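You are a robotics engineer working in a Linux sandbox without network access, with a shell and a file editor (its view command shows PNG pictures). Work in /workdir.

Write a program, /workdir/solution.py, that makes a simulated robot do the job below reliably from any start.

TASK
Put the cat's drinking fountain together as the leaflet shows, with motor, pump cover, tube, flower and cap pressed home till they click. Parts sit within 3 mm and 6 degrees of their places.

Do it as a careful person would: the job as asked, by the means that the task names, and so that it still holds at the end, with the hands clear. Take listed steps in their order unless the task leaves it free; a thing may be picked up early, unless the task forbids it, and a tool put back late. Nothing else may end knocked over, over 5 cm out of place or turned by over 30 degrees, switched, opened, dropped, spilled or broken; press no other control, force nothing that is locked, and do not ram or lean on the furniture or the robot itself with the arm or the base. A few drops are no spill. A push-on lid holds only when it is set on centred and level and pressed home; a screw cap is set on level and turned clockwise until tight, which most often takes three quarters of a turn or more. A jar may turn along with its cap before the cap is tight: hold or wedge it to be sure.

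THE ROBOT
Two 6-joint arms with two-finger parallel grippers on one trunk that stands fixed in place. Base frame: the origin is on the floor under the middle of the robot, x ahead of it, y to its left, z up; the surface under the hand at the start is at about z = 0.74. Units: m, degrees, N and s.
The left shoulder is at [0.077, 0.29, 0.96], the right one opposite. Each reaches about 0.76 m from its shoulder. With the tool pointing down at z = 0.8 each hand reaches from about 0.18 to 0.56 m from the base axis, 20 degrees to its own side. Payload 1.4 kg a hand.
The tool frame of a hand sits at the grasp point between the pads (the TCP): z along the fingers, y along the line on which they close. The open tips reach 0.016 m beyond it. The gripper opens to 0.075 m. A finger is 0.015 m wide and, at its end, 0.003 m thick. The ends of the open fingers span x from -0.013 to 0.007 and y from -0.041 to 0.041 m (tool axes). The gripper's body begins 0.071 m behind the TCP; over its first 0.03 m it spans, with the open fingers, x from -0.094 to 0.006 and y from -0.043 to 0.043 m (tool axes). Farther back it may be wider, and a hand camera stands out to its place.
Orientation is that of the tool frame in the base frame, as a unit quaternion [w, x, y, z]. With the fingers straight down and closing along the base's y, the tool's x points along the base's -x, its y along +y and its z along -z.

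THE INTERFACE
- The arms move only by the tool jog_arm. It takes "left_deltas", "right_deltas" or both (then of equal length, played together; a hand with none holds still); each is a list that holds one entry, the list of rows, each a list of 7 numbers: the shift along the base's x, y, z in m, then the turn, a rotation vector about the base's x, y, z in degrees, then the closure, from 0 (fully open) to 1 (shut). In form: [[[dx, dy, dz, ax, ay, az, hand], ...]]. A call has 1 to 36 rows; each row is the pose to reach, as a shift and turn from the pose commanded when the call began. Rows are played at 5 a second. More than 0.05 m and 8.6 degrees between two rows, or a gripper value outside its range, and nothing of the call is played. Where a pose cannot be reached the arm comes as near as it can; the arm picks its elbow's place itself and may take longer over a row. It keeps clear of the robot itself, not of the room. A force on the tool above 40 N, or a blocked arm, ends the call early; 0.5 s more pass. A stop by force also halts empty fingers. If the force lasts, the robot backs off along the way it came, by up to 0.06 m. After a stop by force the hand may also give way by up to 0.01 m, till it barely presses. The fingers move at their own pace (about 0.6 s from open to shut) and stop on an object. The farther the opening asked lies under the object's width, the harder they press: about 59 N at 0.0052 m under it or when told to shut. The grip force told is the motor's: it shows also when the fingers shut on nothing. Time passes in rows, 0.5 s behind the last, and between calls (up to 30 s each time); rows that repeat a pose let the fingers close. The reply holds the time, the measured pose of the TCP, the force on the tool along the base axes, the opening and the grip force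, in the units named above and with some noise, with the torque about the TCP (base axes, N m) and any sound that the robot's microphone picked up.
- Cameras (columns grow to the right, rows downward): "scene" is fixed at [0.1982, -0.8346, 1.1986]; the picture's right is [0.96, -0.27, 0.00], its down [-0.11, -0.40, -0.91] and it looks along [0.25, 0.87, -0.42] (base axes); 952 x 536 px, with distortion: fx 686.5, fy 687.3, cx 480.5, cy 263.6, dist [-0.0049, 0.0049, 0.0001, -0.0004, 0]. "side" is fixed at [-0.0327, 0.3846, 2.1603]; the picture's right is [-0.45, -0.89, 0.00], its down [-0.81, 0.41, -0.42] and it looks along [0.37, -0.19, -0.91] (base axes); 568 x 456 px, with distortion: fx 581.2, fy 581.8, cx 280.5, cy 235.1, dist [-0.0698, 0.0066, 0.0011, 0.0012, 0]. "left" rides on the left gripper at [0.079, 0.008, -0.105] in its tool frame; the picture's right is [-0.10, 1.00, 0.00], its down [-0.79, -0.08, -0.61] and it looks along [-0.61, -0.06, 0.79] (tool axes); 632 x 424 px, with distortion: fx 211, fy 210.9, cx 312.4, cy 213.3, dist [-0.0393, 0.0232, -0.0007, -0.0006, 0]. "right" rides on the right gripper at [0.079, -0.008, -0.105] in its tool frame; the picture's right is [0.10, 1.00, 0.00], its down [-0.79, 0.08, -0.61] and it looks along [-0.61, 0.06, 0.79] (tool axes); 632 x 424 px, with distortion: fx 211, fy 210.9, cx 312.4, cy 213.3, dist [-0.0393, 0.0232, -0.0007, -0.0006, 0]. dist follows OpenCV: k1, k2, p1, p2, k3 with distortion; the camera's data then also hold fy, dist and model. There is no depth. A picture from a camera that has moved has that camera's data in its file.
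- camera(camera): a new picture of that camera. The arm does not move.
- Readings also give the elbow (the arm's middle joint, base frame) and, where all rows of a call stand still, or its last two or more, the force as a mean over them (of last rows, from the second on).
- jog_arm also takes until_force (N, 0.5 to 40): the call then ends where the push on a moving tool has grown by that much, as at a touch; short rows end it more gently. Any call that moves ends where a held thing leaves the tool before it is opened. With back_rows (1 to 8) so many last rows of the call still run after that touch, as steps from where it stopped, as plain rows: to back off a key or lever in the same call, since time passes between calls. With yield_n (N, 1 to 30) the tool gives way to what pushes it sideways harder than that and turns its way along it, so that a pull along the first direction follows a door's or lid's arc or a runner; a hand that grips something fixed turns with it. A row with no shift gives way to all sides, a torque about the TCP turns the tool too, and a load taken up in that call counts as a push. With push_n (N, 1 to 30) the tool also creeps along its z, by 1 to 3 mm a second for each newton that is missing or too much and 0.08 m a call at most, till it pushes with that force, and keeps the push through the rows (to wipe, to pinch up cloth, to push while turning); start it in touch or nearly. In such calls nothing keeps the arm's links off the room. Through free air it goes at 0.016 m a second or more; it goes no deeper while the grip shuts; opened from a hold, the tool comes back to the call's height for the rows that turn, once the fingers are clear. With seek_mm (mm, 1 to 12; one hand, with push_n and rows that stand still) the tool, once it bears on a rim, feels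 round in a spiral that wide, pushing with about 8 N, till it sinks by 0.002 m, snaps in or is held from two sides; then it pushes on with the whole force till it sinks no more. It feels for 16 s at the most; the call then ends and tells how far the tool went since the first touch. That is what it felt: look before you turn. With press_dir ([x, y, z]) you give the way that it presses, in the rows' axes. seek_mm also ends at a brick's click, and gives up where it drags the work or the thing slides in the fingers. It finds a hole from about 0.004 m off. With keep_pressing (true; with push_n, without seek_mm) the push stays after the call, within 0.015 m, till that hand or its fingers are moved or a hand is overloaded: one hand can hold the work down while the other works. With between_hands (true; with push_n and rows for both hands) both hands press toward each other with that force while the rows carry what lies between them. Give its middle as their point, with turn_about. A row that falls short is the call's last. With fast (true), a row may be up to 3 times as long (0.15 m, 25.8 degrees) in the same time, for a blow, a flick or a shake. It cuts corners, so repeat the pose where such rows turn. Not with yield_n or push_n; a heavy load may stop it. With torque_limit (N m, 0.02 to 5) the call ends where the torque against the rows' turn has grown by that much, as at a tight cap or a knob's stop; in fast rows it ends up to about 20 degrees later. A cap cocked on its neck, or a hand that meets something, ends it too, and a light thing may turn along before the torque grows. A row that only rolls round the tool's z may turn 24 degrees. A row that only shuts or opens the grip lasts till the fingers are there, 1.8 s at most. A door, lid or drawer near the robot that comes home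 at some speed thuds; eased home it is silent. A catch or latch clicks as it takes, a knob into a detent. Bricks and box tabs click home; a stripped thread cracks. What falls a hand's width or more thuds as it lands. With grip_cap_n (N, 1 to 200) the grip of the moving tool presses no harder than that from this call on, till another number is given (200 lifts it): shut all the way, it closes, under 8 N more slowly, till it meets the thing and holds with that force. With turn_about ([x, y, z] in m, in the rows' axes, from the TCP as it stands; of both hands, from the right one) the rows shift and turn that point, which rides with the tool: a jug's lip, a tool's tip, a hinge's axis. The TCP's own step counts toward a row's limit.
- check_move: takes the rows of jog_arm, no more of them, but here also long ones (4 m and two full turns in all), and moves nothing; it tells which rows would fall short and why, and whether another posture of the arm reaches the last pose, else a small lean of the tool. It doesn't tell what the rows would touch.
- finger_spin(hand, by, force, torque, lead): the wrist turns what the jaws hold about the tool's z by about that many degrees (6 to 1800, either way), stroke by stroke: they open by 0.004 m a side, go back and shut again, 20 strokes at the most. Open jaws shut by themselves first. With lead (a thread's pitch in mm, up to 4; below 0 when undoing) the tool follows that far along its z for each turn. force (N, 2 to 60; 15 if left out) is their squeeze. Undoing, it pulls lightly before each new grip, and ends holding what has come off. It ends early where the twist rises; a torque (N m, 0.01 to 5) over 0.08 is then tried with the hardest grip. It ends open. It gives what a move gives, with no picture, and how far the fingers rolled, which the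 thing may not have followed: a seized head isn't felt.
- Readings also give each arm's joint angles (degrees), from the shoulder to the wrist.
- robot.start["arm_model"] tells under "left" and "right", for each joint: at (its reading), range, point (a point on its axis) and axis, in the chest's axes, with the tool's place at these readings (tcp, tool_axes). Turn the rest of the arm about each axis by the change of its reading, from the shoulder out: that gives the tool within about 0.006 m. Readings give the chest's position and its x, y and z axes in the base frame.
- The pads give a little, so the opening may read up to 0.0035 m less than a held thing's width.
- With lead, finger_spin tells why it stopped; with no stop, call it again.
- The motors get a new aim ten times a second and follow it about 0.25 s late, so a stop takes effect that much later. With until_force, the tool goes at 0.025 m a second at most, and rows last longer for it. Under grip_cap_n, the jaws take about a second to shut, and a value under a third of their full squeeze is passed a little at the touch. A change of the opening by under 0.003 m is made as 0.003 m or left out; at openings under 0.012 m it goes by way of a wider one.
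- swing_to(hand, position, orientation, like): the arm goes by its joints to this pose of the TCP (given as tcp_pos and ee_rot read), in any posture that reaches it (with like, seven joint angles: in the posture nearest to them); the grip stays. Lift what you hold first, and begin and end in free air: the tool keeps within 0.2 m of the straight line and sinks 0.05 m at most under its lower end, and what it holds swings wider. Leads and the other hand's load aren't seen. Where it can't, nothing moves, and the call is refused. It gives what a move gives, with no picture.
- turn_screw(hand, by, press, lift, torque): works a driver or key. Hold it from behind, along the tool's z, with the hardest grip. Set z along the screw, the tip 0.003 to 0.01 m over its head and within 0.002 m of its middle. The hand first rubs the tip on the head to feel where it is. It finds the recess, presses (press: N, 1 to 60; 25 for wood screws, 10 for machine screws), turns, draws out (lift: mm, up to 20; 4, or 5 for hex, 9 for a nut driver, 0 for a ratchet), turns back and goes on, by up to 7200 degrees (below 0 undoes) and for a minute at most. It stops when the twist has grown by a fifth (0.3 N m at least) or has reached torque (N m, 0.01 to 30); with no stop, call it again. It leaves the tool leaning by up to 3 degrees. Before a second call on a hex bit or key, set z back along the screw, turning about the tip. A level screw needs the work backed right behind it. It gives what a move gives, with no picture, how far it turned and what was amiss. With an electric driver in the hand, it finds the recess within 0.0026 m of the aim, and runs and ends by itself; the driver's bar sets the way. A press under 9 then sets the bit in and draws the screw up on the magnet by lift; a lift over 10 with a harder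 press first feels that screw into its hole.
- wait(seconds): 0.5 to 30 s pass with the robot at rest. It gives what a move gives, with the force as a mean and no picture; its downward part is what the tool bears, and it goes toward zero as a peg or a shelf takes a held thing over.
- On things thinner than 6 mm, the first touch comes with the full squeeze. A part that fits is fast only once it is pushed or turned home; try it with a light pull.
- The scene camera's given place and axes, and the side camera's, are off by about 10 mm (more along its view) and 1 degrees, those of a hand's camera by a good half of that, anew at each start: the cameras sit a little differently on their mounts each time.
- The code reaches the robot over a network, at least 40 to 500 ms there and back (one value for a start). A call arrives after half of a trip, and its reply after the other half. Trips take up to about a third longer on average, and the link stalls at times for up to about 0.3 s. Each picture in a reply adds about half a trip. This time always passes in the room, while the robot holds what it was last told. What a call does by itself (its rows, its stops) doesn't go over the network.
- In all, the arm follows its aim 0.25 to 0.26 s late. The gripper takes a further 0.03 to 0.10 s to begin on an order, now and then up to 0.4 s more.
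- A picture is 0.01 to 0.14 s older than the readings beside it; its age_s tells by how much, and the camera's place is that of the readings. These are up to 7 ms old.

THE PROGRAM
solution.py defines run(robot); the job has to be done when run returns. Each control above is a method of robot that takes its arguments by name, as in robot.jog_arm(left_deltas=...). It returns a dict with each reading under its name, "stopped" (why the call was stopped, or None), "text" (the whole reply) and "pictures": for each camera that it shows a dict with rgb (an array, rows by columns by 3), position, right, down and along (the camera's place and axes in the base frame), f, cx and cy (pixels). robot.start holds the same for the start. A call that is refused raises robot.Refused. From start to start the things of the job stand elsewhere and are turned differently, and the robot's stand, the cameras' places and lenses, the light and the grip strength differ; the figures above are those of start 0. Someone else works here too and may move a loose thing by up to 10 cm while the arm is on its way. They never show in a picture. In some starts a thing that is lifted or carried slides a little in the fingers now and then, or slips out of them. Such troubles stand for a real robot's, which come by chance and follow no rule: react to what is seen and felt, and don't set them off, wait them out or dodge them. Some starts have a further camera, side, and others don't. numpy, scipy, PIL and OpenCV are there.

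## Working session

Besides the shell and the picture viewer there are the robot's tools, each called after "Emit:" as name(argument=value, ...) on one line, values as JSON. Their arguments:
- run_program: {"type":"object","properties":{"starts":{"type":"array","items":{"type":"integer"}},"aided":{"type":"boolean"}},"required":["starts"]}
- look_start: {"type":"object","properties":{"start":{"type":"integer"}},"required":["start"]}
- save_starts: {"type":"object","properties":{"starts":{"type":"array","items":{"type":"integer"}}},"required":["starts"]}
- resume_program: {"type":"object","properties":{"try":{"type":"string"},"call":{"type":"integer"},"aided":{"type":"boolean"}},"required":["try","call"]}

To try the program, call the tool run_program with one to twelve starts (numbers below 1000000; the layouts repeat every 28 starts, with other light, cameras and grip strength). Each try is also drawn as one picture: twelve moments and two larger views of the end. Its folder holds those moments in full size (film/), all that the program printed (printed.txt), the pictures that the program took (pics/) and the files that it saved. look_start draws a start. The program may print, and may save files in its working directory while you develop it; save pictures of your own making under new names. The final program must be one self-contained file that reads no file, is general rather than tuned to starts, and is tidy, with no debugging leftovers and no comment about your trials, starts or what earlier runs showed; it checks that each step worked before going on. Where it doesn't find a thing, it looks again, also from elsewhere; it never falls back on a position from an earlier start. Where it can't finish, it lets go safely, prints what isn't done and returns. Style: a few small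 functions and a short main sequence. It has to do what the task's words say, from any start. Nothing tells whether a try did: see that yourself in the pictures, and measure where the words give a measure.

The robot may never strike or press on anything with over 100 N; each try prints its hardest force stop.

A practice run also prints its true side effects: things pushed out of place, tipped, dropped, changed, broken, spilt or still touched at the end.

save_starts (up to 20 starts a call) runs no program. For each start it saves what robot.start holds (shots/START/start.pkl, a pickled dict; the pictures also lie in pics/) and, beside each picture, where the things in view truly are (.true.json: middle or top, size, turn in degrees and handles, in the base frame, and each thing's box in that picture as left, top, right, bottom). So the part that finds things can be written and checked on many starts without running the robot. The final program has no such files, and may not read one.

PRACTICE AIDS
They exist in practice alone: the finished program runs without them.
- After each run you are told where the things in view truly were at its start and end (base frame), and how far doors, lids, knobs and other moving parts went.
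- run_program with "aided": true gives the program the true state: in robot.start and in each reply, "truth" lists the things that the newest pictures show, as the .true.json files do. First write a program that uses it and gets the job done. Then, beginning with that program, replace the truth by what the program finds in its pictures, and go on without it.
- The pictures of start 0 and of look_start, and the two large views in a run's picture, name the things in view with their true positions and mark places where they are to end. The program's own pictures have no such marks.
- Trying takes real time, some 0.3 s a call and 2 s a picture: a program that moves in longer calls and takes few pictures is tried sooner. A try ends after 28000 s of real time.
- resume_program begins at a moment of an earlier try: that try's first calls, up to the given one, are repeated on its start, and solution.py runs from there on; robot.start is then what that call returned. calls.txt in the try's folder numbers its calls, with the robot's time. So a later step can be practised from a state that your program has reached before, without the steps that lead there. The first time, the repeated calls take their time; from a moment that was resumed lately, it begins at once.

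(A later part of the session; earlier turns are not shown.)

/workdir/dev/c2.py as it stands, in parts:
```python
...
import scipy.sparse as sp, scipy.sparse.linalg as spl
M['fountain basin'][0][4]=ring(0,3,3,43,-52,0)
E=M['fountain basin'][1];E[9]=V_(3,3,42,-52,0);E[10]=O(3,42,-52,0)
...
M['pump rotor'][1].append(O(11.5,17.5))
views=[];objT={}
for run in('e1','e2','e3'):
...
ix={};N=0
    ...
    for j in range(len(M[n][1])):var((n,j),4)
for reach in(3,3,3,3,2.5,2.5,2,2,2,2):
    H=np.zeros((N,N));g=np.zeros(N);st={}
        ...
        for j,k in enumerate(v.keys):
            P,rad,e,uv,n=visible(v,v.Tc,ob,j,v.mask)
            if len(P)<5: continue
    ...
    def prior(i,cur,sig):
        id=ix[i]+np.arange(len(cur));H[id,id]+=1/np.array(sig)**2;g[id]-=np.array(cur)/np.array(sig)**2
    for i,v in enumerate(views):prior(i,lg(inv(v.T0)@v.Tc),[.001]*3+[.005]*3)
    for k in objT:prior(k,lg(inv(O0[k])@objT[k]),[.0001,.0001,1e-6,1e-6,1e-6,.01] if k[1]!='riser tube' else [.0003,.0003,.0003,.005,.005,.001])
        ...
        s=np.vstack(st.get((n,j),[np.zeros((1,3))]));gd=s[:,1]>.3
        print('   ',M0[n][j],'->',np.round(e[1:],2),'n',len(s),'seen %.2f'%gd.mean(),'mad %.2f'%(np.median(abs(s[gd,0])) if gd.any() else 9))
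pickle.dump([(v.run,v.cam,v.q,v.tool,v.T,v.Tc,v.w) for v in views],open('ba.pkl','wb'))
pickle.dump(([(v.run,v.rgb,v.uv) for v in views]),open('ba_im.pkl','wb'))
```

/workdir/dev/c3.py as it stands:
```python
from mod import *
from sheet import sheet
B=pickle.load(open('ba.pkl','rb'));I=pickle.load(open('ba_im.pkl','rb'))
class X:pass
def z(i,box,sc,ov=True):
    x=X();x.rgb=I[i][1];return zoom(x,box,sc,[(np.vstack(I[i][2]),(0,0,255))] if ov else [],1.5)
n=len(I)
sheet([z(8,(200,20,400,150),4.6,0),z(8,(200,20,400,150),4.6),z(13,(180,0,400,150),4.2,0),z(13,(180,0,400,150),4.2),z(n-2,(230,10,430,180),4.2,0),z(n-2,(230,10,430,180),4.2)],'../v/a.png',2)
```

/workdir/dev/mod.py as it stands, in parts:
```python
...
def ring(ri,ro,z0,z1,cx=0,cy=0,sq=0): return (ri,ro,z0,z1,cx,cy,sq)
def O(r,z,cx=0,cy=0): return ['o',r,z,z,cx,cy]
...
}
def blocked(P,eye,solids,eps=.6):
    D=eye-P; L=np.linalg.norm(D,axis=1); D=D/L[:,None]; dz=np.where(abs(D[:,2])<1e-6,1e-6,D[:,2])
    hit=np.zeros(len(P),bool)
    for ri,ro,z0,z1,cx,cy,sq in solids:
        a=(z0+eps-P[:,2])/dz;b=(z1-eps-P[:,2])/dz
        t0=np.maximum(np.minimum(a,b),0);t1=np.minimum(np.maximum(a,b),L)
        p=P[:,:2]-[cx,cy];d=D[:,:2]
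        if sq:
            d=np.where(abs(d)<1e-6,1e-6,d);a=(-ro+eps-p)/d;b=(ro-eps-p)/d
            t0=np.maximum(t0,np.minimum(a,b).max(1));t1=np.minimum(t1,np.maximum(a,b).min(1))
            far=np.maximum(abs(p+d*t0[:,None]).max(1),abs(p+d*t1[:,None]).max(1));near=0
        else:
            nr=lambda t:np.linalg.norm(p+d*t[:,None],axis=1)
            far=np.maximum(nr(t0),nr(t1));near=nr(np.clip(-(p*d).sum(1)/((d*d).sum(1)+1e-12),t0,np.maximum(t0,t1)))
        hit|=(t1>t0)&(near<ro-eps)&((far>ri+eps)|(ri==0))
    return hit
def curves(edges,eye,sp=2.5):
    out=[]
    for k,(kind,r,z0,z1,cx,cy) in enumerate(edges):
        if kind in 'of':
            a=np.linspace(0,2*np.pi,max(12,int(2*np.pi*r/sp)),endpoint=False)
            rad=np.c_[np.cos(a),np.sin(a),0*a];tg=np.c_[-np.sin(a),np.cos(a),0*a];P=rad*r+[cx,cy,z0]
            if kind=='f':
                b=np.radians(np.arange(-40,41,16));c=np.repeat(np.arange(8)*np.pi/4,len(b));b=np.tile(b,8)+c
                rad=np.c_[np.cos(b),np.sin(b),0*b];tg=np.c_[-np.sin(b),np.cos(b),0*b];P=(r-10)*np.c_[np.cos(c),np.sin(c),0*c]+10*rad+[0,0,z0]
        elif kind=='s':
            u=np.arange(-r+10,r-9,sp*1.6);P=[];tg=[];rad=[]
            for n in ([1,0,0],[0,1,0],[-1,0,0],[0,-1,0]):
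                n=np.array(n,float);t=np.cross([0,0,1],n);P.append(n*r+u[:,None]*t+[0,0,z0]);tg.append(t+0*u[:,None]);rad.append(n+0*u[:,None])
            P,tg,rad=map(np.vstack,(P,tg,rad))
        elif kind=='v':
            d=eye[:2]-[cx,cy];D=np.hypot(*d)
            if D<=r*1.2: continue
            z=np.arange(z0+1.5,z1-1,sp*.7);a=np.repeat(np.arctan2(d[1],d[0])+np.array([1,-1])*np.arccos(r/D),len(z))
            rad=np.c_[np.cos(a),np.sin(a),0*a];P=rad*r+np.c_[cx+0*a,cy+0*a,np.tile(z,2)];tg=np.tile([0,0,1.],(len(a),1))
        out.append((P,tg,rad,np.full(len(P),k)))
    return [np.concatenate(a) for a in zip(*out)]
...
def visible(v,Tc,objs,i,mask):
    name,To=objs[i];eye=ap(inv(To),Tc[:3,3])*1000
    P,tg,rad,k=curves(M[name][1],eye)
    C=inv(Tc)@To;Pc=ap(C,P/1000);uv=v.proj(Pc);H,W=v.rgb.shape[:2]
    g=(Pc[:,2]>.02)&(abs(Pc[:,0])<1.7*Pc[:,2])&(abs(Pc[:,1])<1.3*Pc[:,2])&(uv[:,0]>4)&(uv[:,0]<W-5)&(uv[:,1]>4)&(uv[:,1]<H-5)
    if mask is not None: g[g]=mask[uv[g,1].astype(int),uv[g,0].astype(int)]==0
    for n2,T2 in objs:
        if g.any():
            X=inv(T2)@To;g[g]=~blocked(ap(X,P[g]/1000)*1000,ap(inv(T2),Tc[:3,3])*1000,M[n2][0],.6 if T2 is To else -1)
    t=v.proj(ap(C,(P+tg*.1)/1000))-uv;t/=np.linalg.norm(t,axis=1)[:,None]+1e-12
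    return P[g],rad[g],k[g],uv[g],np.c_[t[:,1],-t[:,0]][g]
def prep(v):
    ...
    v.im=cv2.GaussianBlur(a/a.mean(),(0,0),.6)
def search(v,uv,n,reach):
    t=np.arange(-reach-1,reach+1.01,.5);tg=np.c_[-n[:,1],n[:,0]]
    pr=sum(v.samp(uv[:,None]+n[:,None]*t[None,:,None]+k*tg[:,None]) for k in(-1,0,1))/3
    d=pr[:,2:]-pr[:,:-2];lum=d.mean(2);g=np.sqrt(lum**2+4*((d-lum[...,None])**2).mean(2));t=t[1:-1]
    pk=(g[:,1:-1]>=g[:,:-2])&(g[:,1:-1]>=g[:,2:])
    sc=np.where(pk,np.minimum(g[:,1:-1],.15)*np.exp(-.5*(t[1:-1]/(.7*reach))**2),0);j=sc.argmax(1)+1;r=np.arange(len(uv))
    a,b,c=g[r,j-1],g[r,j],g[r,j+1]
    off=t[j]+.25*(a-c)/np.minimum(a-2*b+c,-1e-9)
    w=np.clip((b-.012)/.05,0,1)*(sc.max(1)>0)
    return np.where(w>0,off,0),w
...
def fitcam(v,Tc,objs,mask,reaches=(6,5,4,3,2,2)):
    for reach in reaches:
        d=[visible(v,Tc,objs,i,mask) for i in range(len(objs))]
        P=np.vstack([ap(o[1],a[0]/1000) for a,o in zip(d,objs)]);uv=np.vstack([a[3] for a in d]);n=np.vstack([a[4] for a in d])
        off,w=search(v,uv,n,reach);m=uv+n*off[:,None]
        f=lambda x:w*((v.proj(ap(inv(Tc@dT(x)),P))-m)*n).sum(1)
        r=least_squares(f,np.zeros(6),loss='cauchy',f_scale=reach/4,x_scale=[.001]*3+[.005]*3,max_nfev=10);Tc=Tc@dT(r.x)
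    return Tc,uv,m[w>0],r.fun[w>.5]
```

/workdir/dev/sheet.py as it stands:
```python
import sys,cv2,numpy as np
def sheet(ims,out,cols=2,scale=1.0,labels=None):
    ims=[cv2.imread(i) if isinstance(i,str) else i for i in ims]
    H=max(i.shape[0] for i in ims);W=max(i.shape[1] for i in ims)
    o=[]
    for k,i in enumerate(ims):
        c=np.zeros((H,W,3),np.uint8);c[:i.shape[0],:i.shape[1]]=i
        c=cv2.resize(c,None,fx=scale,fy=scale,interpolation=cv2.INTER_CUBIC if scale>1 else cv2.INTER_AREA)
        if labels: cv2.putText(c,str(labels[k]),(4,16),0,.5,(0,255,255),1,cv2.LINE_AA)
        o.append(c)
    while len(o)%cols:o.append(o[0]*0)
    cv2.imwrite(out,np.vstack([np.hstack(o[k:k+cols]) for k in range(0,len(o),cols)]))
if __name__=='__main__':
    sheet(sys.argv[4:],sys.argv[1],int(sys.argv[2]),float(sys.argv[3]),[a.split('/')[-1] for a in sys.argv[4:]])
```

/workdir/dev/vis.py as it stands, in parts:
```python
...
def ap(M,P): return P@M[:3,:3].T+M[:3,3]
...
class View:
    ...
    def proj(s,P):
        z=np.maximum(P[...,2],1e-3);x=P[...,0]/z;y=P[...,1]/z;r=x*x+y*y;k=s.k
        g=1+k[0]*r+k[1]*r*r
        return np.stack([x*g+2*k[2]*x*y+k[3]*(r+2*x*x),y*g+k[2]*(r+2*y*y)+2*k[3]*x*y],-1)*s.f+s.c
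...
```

View /workdir/v/a.png

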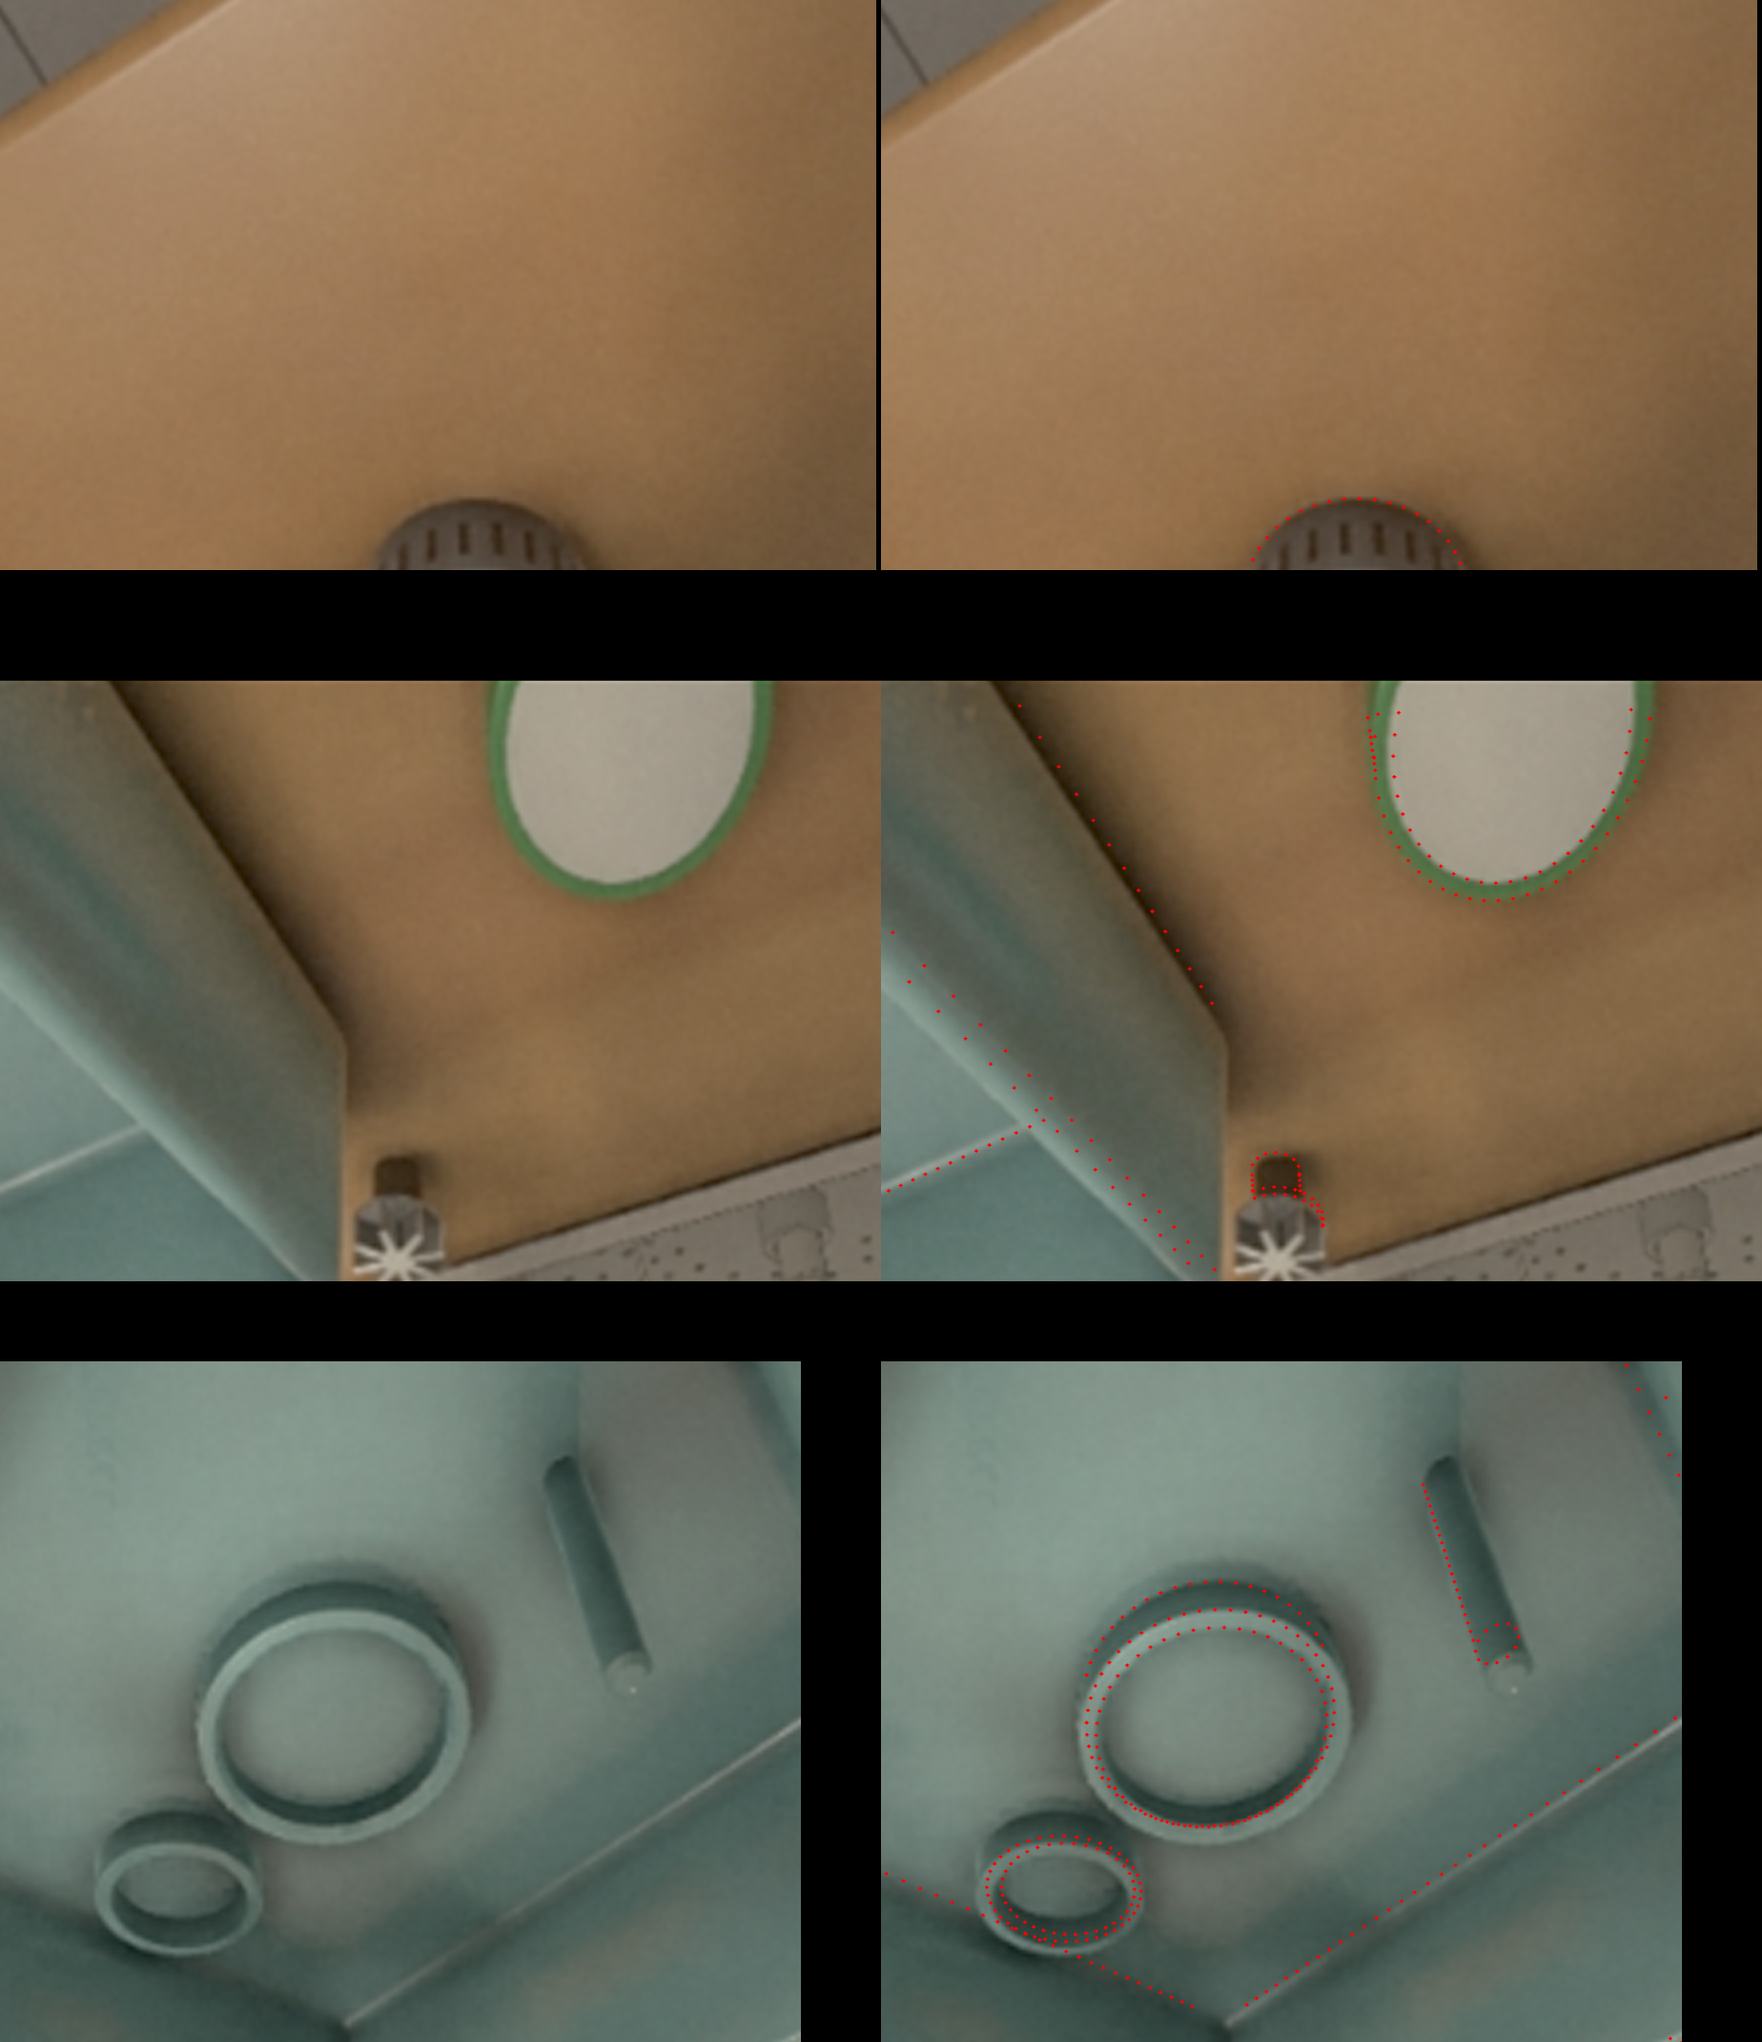

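```bash
cd /workdir/dev; python3 - <<'E'
s=open('mod.py').read()
a=s.index('def O(');b=s.index('def blocked')
s=s[:a]+'''def O(r,z,cx=0,cy=0,p=0): return ['o',r,z,z,cx,cy,p]
def S(r,z,p=0,k='s'): return [k,r,z,z,0,0,p]
def V_(r,z0,z1,cx=0,cy=0): return ['v',r,z0,z1,cx,cy,0]
Q=[(37,37),(-37,37),(-37,-37),(37,-37)]
RHO=1.8
M={
'pump motor':([ring(6.9,20,0,24),ring(6.9,16.5,24,30)],[O(19.8,.7),O(20,24),O(16.5,29.3),O(6.9,29.2,p=-1),V_(20,1,24)]),
'pump rotor':([ring(0,6,0,16.5),ring(0,11.5,16.5,29)],[O(6,0),V_(6,0,16),O(11.5,16.5,p=1),['b',11.5,29,29,0,0,1]]),
'pump cover':([ring(0,20,0,22.5),ring(3,6,22,34)],[O(20,0.3),O(19.8,22),V_(20,0,22),O(6,22.6,p=-1),V_(6,23,33),O(5.7,33.2),O(3.2,34.3,p=-1)]),
'pump sleeve':([ring(20.6,28,0,32)],[O(28,.4),O(27.8,32),O(20.6,32,p=-1),V_(28,0,32)]),
'riser tube':([ring(6.3,14,0,3),ring(6.3,9,3,76)],[O(14,0),O(14,3),V_(9,3,75),O(9,75.3),O(6.3,76),O(7.2,0)]),
'mineral cartridge':([ring(0,14,0,42)],[O(14,1),O(13.7,41.5),V_(14,1,42)]),
'level float':([ring(3.6,13,0,18)],[O(12.8,0),O(12.9,18),O(3.6,18,p=-1),V_(12.9,0,18)]),
'carbon filter':([ring(0,20.7,0,16.5)],[O(20.6,.8),O(20.7,16.6),O(17.9,16.8,p=1),V_(20.6,1.5,16)]),
'flower spout':([ring(0,13.3,0,15),ring(0,25,15,19),ring(0,5.3,19,27)],[['f',28,18.8,18.8,0,0,0],O(5.4,26.7),O(5.3,19,p=-1),V_(5.3,19,27)]),
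'bubbler cap':([ring(0,11,0,15.5)],[O(11,0),O(10.8,15.2),V_(11,0,15)]),
'fountain basin':([ring(76,80,0,69.5,sq=1),ring(0,80,0,4,sq=1),ring(20.5,24.5,3,12),ring(15,18,3,16,49,0),ring(0,3,3,46,-52,0)],
   [S(79.5,1),S(78,68,k='r'),O(21,12,p=-1),O(24.3,12,p=1),O(15,16,49,0,-1),O(18,16,49,0,1),O(24.3,4,p=-1),O(20.5,4,p=1),V_(3,4,45,-52,0),O(3,46,-52,0,1),O(18,4,49,0,-1),O(15,4,49,0,1)]),
'filter holder':([ring(70.5,75.5,0,14.5,sq=1),ring(75,80,6,8,sq=1),ring(0,75,0,3,sq=1),ring(10,14,3,27)]+[ring(21.5,24.5,3,7,*q) for q in Q],
   [S(80.2,8),S(75.5,14.5,1),S(70.5,14.5,-1),O(10,26.7,p=-1),O(14,26.6,p=1),V_(14,3,27),O(14,3,p=-1)]+[O(21.5,7,*q,-1) for q in Q]+[O(24.5,7,*q,1) for q in Q]),
'drinking dish':([ring(78,80,0,21,sq=1),ring(0,80,0,17.8,sq=1),ring(10,14,17,35)],[S(80,21),S(78,21),S(80,0),O(10,35.5,p=-1),O(14,35),V_(14,18,35),O(14,17.9)]),
}
'''+s[b:]
s=s.replace("(kind,r,z0,z1,cx,cy) in","(kind,r,z0,z1,cx,cy,pol) in").replace("elif kind=='s':","elif kind in 'sr':")
s=s.replace("""map(np.vstack,(P,tg,rad))
""","""map(np.vstack,(P,tg,rad))
            if kind=='r':
                m=np.cross(tg,eye-P);m*=np.sign(m[:,2:])/np.linalg.norm(m,axis=1)[:,None];P=P+RHO*m
        elif kind=='b':
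            a=np.repeat(np.arange(8)*np.pi/4,8);u=np.tile([5.5,7,8.5,10,5.5,7,8.5,10],8);sg=np.tile([1]*4+[-1]*4,8)
            tg=np.c_[np.cos(a),np.sin(a),0*a];rad=np.c_[-np.sin(a),np.cos(a),0*a]*sg[:,None];P=tg*u[:,None]+rad*(r-10.8)+[0,0,z0]
""")
s=s.replace("""    return P[g],rad[g],k[g],uv[g],np.c_[t[:,1],-t[:,0]][g]""","""    n=np.c_[t[:,1],-t[:,0]];n*=np.sign(((v.proj(ap(C,(P+rad*.1)/1000))-uv)*n).sum(1)+1e-12)[:,None]
    v.pol=np.array([e[6] for e in M[name][1]])[k][g]
    return P[g],rad[g],k[g],uv[g],n[g],v.pol""")
s=s.replace("def search(v,uv,n,reach):","def search(v,uv,n,reach,pol):").replace(";t=t[1:-1]\n",";t=t[1:-1]\n    g=g*(lum*pol[:,None]<=0)\n")
s=s.replace("off,w=search(v,uv,n,reach)","off,w=search(v,uv,n,reach,np.concatenate([a[5] for a in d]))")
open('mod.py','w').write(s)
s=open('c2.py').read()
a=s.index("M['fountain basin'][0][4]");b=s.index('views=[]')
s=s[:a]+s[b:]
s=s.replace("P,rad,e,uv,n=vis","P,rad,e,uv,n,pol=vis").replace("search(v,uv,n,reach)","search(v,uv,n,reach,pol)").replace("for reach in(3,3,3,3,2.5,2.5,2,2,2,2)","for reach in(4,4,4,3,3,3,3,2.5,2.5,2,2,2,2)")
s=s.replace("np.round(e[1:],2)","np.round(e[1:6],2)")
s=s.replace("v.Tc,v.w) for","v.Tc,v.w,v.H) for").replace("for i,v in enumerate(views):prior(i","for i,v in enumerate(views):v.H=H[ix[i]:ix[i]+6,ix[i]:ix[i]+6].copy();prior(i")
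open('c2.py','w').write(s)
E
time python3 c2.py | grep -v "^ .*\['v'"; sed -i 's/z(8,(200,20,400,150),4.6,0),z(8,(200,20,400,150),4.6),z(13,(180,0,400,150),4.2,0),z(13,(180,0,400,150),4.2),z(n-2,(230,10,430,180),4.2,0),z(n-2,(230,10,430,180),4.2)/z(6,(100,0,480,230),2.4),z(11,(150,0,430,200),3),z(n-2,(130,0,520,230),2.4),z(n-5,(130,0,520,230),2.4)/' c3.py; python3 c3.py
```

```text
74
pump motor
    ['o', 19.8, 0.7, 0.7, 0, 0, 0] -> [19.78  0.42  0.42  0.   -0.  ] n 359 seen 0.94 mad 0.28
    ['o', 20, 24, 24, 0, 0, 0] -> [19.92 23.69 23.69  0.    0.  ] n 439 seen 0.99 mad 0.29
    ['o', 16.5, 29.3, 29.3, 0, 0, 0] -> [16.49 28.93 28.93  0.   -0.  ] n 415 seen 0.97 mad 0.23
    ['o', 6.9, 29.2, 29.2, 0, 0, -1] -> [ 6.9  29.01 29.01  0.   -0.  ] n 160 seen 0.99 mad 0.25
pump rotor
    ['o', 6, 0, 0, 0, 0, 0] -> [ 6.11  0.32  0.32  0.   -0.  ] n 87 seen 0.93 mad 0.21
    ['o', 11.5, 16.5, 16.5, 0, 0, 1] -> [11.38 18.27 18.27  0.    0.  ] n 155 seen 0.83 mad 0.27
    ['b', 11.5, 29, 29, 0, 0, 1] -> [11.7  28.82 28.82 -0.    0.  ] n 691 seen 0.96 mad 0.19
pump cover
    ['o', 20, 0.3, 0.3, 0, 0, 0] -> [20.02 -0.1  -0.1   0.   -0.  ] n 304 seen 0.99 mad 0.22
    ['o', 19.8, 22, 22, 0, 0, 0] -> [19.82 21.41 21.41 -0.    0.  ] n 439 seen 0.99 mad 0.29
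    ['o', 6, 22.6, 22.6, 0, 0, -1] -> [ 5.94 22.02 22.02  0.   -0.  ] n 108 seen 0.89 mad 0.19
    ['o', 5.7, 33.2, 33.2, 0, 0, 0] -> [ 5.85 32.9  32.9  -0.   -0.  ] n 134 seen 0.97 mad 0.35
    ['o', 3.2, 34.3, 34.3, 0, 0, -1] -> [ 3.23 34.08 34.08 -0.    0.  ] n 139 seen 0.96 mad 0.21
pump sleeve
    ['o', 28, 0.4, 0.4, 0, 0, 0] -> [27.96  0.26  0.26 -0.    0.  ] n 779 seen 0.99 mad 0.14
    ['o', 27.8, 32, 32, 0, 0, 0] -> [27.82 31.8  31.8   0.   -0.  ] n 1485 seen 0.99 mad 0.20
    ['o', 20.6, 32, 32, 0, 0, -1] -> [20.59 31.98 31.98 -0.    0.  ] n 1175 seen 0.99 mad 0.17
riser tube
    ['o', 14, 0, 0, 0, 0, 0] -> [13.95  0.07  0.07  0.    0.  ] n 271 seen 0.94 mad 0.18
    ['o', 14, 3, 3, 0, 0, 0] -> [13.92  2.88  2.88  0.    0.  ] n 172 seen 0.92 mad 0.25
    ['o', 9, 75.3, 75.3, 0, 0, 0] -> [ 9.1 75.  75.  -0.  -0. ] n 119 seen 1.00 mad 0.30
    ['o', 6.3, 76, 76, 0, 0, 0] -> [ 6.3 76.  76.   0.   0. ] n 1 seen 0.00 mad 9.00
    ['o', 7.2, 0, 0, 0, 0, 0] -> [ 7.19  0.02  0.02  0.   -0.  ] n 135 seen 0.88 mad 0.34
mineral cartridge
    ['o', 14, 1, 1, 0, 0, 0] -> [13.92  0.73  0.73  0.   -0.  ] n 226 seen 0.98 mad 0.29
    ['o', 13.7, 41.5, 41.5, 0, 0, 0] -> [13.6  41.11 41.11 -0.    0.  ] n 185 seen 0.99 mad 0.21
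level float
    ['o', 12.8, 0, 0, 0, 0, 0] -> [12.62  0.04  0.04 -0.    0.  ] n 159 seen 1.00 mad 0.12
    ['o', 12.9, 18, 18, 0, 0, 0] -> [12.85 17.68 17.68 -0.    0.  ] n 337 seen 1.00 mad 0.18
    ['o', 3.6, 18, 18, 0, 0, -1] -> [ 3.53 18.02 18.02 -0.    0.  ] n 132 seen 1.00 mad 0.14
carbon filter
    ['o', 20.6, 0.8, 0.8, 0, 0, 0] -> [20.48  0.61  0.61  0.   -0.  ] n 1402 seen 0.99 mad 0.21
    ['o', 20.7, 16.6, 16.6, 0, 0, 0] -> [20.63 16.62 16.62 -0.   -0.  ] n 2824 seen 0.96 mad 0.29
    ['o', 17.9, 16.8, 16.8, 0, 0, 1] -> [17.81 16.62 16.62  0.    0.  ] n 2474 seen 1.00 mad 0.19
flower spout
    ['f', 28, 18.8, 18.8, 0, 0, 0] -> [28.13 18.43 18.43 -0.   -0.  ] n 265 seen 0.98 mad 0.14
    ['o', 5.4, 26.7, 26.7, 0, 0, 0] -> [ 5.35 26.56 26.56  0.   -0.  ] n 65 seen 0.94 mad 0.32
    ['o', 5.3, 19, 19, 0, 0, -1] -> [ 5.32 19.02 19.02  0.   -0.  ] n 46 seen 0.93 mad 0.19
bubbler cap
    ['o', 11, 0, 0, 0, 0, 0] -> [10.93 -0.19 -0.19 -0.   -0.  ] n 117 seen 1.00 mad 0.18
    ['o', 10.8, 15.2, 15.2, 0, 0, 0] -> [10.74 14.83 14.83 -0.    0.  ] n 205 seen 1.00 mad 0.19
fountain basin
    ['s', 79.5, 1, 1, 0, 0, 0] -> [79.5  1.   1.   0.   0. ] n 1 seen 0.00 mad 9.00
    ['r', 78, 68, 68, 0, 0, 0] -> [77.3  68.01 68.01 -0.    0.  ] n 2097 seen 0.98 mad 0.28
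    ['o', 21, 12, 12, 0, 0, -1] -> [20.99 12.7  12.7  -0.   -0.  ] n 814 seen 0.99 mad 0.20
    ['o', 24.3, 12, 12, 0, 0, 1] -> [24.45 13.94 13.94 -0.    0.  ] n 947 seen 0.99 mad 0.16
    ['o', 15, 16, 16, 49, 0, -1] -> [ 1.486e+01  1.637e+01  1.637e+01  4.979e+01 -2.000e-02] n 633 seen 0.98 mad 0.13
    ['o', 18, 16, 16, 49, 0, 1] -> [17.92 16.28 16.28 49.84 -0.11] n 763 seen 0.94 mad 0.19
    ['o', 24.3, 4, 4, 0, 0, -1] -> [23.79  5.18  5.18 -0.    0.  ] n 355 seen 0.85 mad 0.71
    ['o', 20.5, 4, 4, 0, 0, 1] -> [20.69  3.87  3.87  0.    0.  ] n 447 seen 0.82 mad 1.21
    ['o', 3, 46, 46, -52, 0, 1] -> [  2.83  48.    48.   -50.45  -0.  ] n 226 seen 0.94 mad 0.39
    ['o', 18, 4, 4, 49, 0, -1] -> [17.77  4.17  4.17 48.86  0.53] n 224 seen 0.70 mad 1.09
    ['o', 15, 4, 4, 49, 0, 1] -> [15.36  4.24  4.24 49.08  0.11] n 101 seen 0.58 mad 1.45
filter holder
    ['s', 80.2, 8, 8, 0, 0, 0] -> [79.19  8.02  8.02  0.    0.  ] n 891 seen 0.85 mad 0.64
    ['s', 75.5, 14.5, 14.5, 0, 0, 1] -> [75.37 18.04 18.04  0.   -0.  ] n 1403 seen 0.90 mad 0.27
    ['s', 70.5, 14.5, 14.5, 0, 0, -1] -> [70.45 17.91 17.91 -0.   -0.  ] n 1342 seen 0.85 mad 0.30
    ['o', 10, 26.7, 26.7, 0, 0, -1] -> [ 9.95 26.29 26.29 -0.    0.  ] n 284 seen 0.91 mad 0.19
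    ['o', 14, 26.6, 26.6, 0, 0, 1] -> [13.86 25.92 25.92  0.    0.  ] n 310 seen 0.79 mad 0.27
    ['o', 14, 3, 3, 0, 0, -1] -> [14.  3.  3.  0. -0.] n 1 seen 0.00 mad 9.00
    ['o', 21.5, 7, 7, 37, 37, -1] -> [21.5   7.17  7.17 38.01 37.88] n 644 seen 0.82 mad 0.15
    ['o', 21.5, 7, 7, -37, 37, -1] -> [ 21.59   6.78   6.78 -37.84  37.95] n 561 seen 0.89 mad 0.18
    ['o', 21.5, 7, 7, -37, -37, -1] -> [ 21.61   7.29   7.29 -38.   -38.06] n 507 seen 0.93 mad 0.13
    ['o', 21.5, 7, 7, 37, -37, -1] -> [ 21.74   7.24   7.24  37.89 -37.88] n 627 seen 0.94 mad 0.14
    ['o', 24.5, 7, 7, 37, 37, 1] -> [24.43  7.05  7.05 38.1  37.89] n 695 seen 0.89 mad 0.21
    ['o', 24.5, 7, 7, -37, 37, 1] -> [ 24.59   6.99   6.99 -37.75  37.71] n 611 seen 0.83 mad 0.17
    ['o', 24.5, 7, 7, -37, -37, 1] -> [ 24.49   7.19   7.19 -37.95 -38.11] n 560 seen 0.90 mad 0.16
    ['o', 24.5, 7, 7, 37, -37, 1] -> [ 24.61   7.08   7.08  37.94 -37.91] n 683 seen 0.86 mad 0.19
drinking dish
    ['s', 80, 21, 21, 0, 0, 0] -> [80.08 20.93 20.93 -0.   -0.  ] n 1122 seen 0.99 mad 0.26
    ['s', 78, 21, 21, 0, 0, 0] -> [77.93 20.26 20.26  0.   -0.  ] n 1099 seen 0.99 mad 0.29
    ['s', 80, 0, 0, 0, 0, 0] -> [ 7.982e+01  7.000e-02  7.000e-02  0.000e+00 -0.000e+00] n 464 seen 0.87 mad 0.38
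    ['o', 10, 35.5, 35.5, 0, 0, -1] -> [ 9.91 35.53 35.53 -0.    0.  ] n 177 seen 1.00 mad 0.31
    ['o', 14, 35, 35, 0, 0, 0] -> [13.76 34.96 34.96  0.   -0.  ] n 260 seen 0.97 mad 0.45
    ['o', 14, 17.9, 17.9, 0, 0, 0] -> [13.99 17.59 17.59  0.   -0.  ] n 178 seen 0.93 mad 0.28
real	0m57.598s
user	0m55.488s
sys	0m6.148s
```

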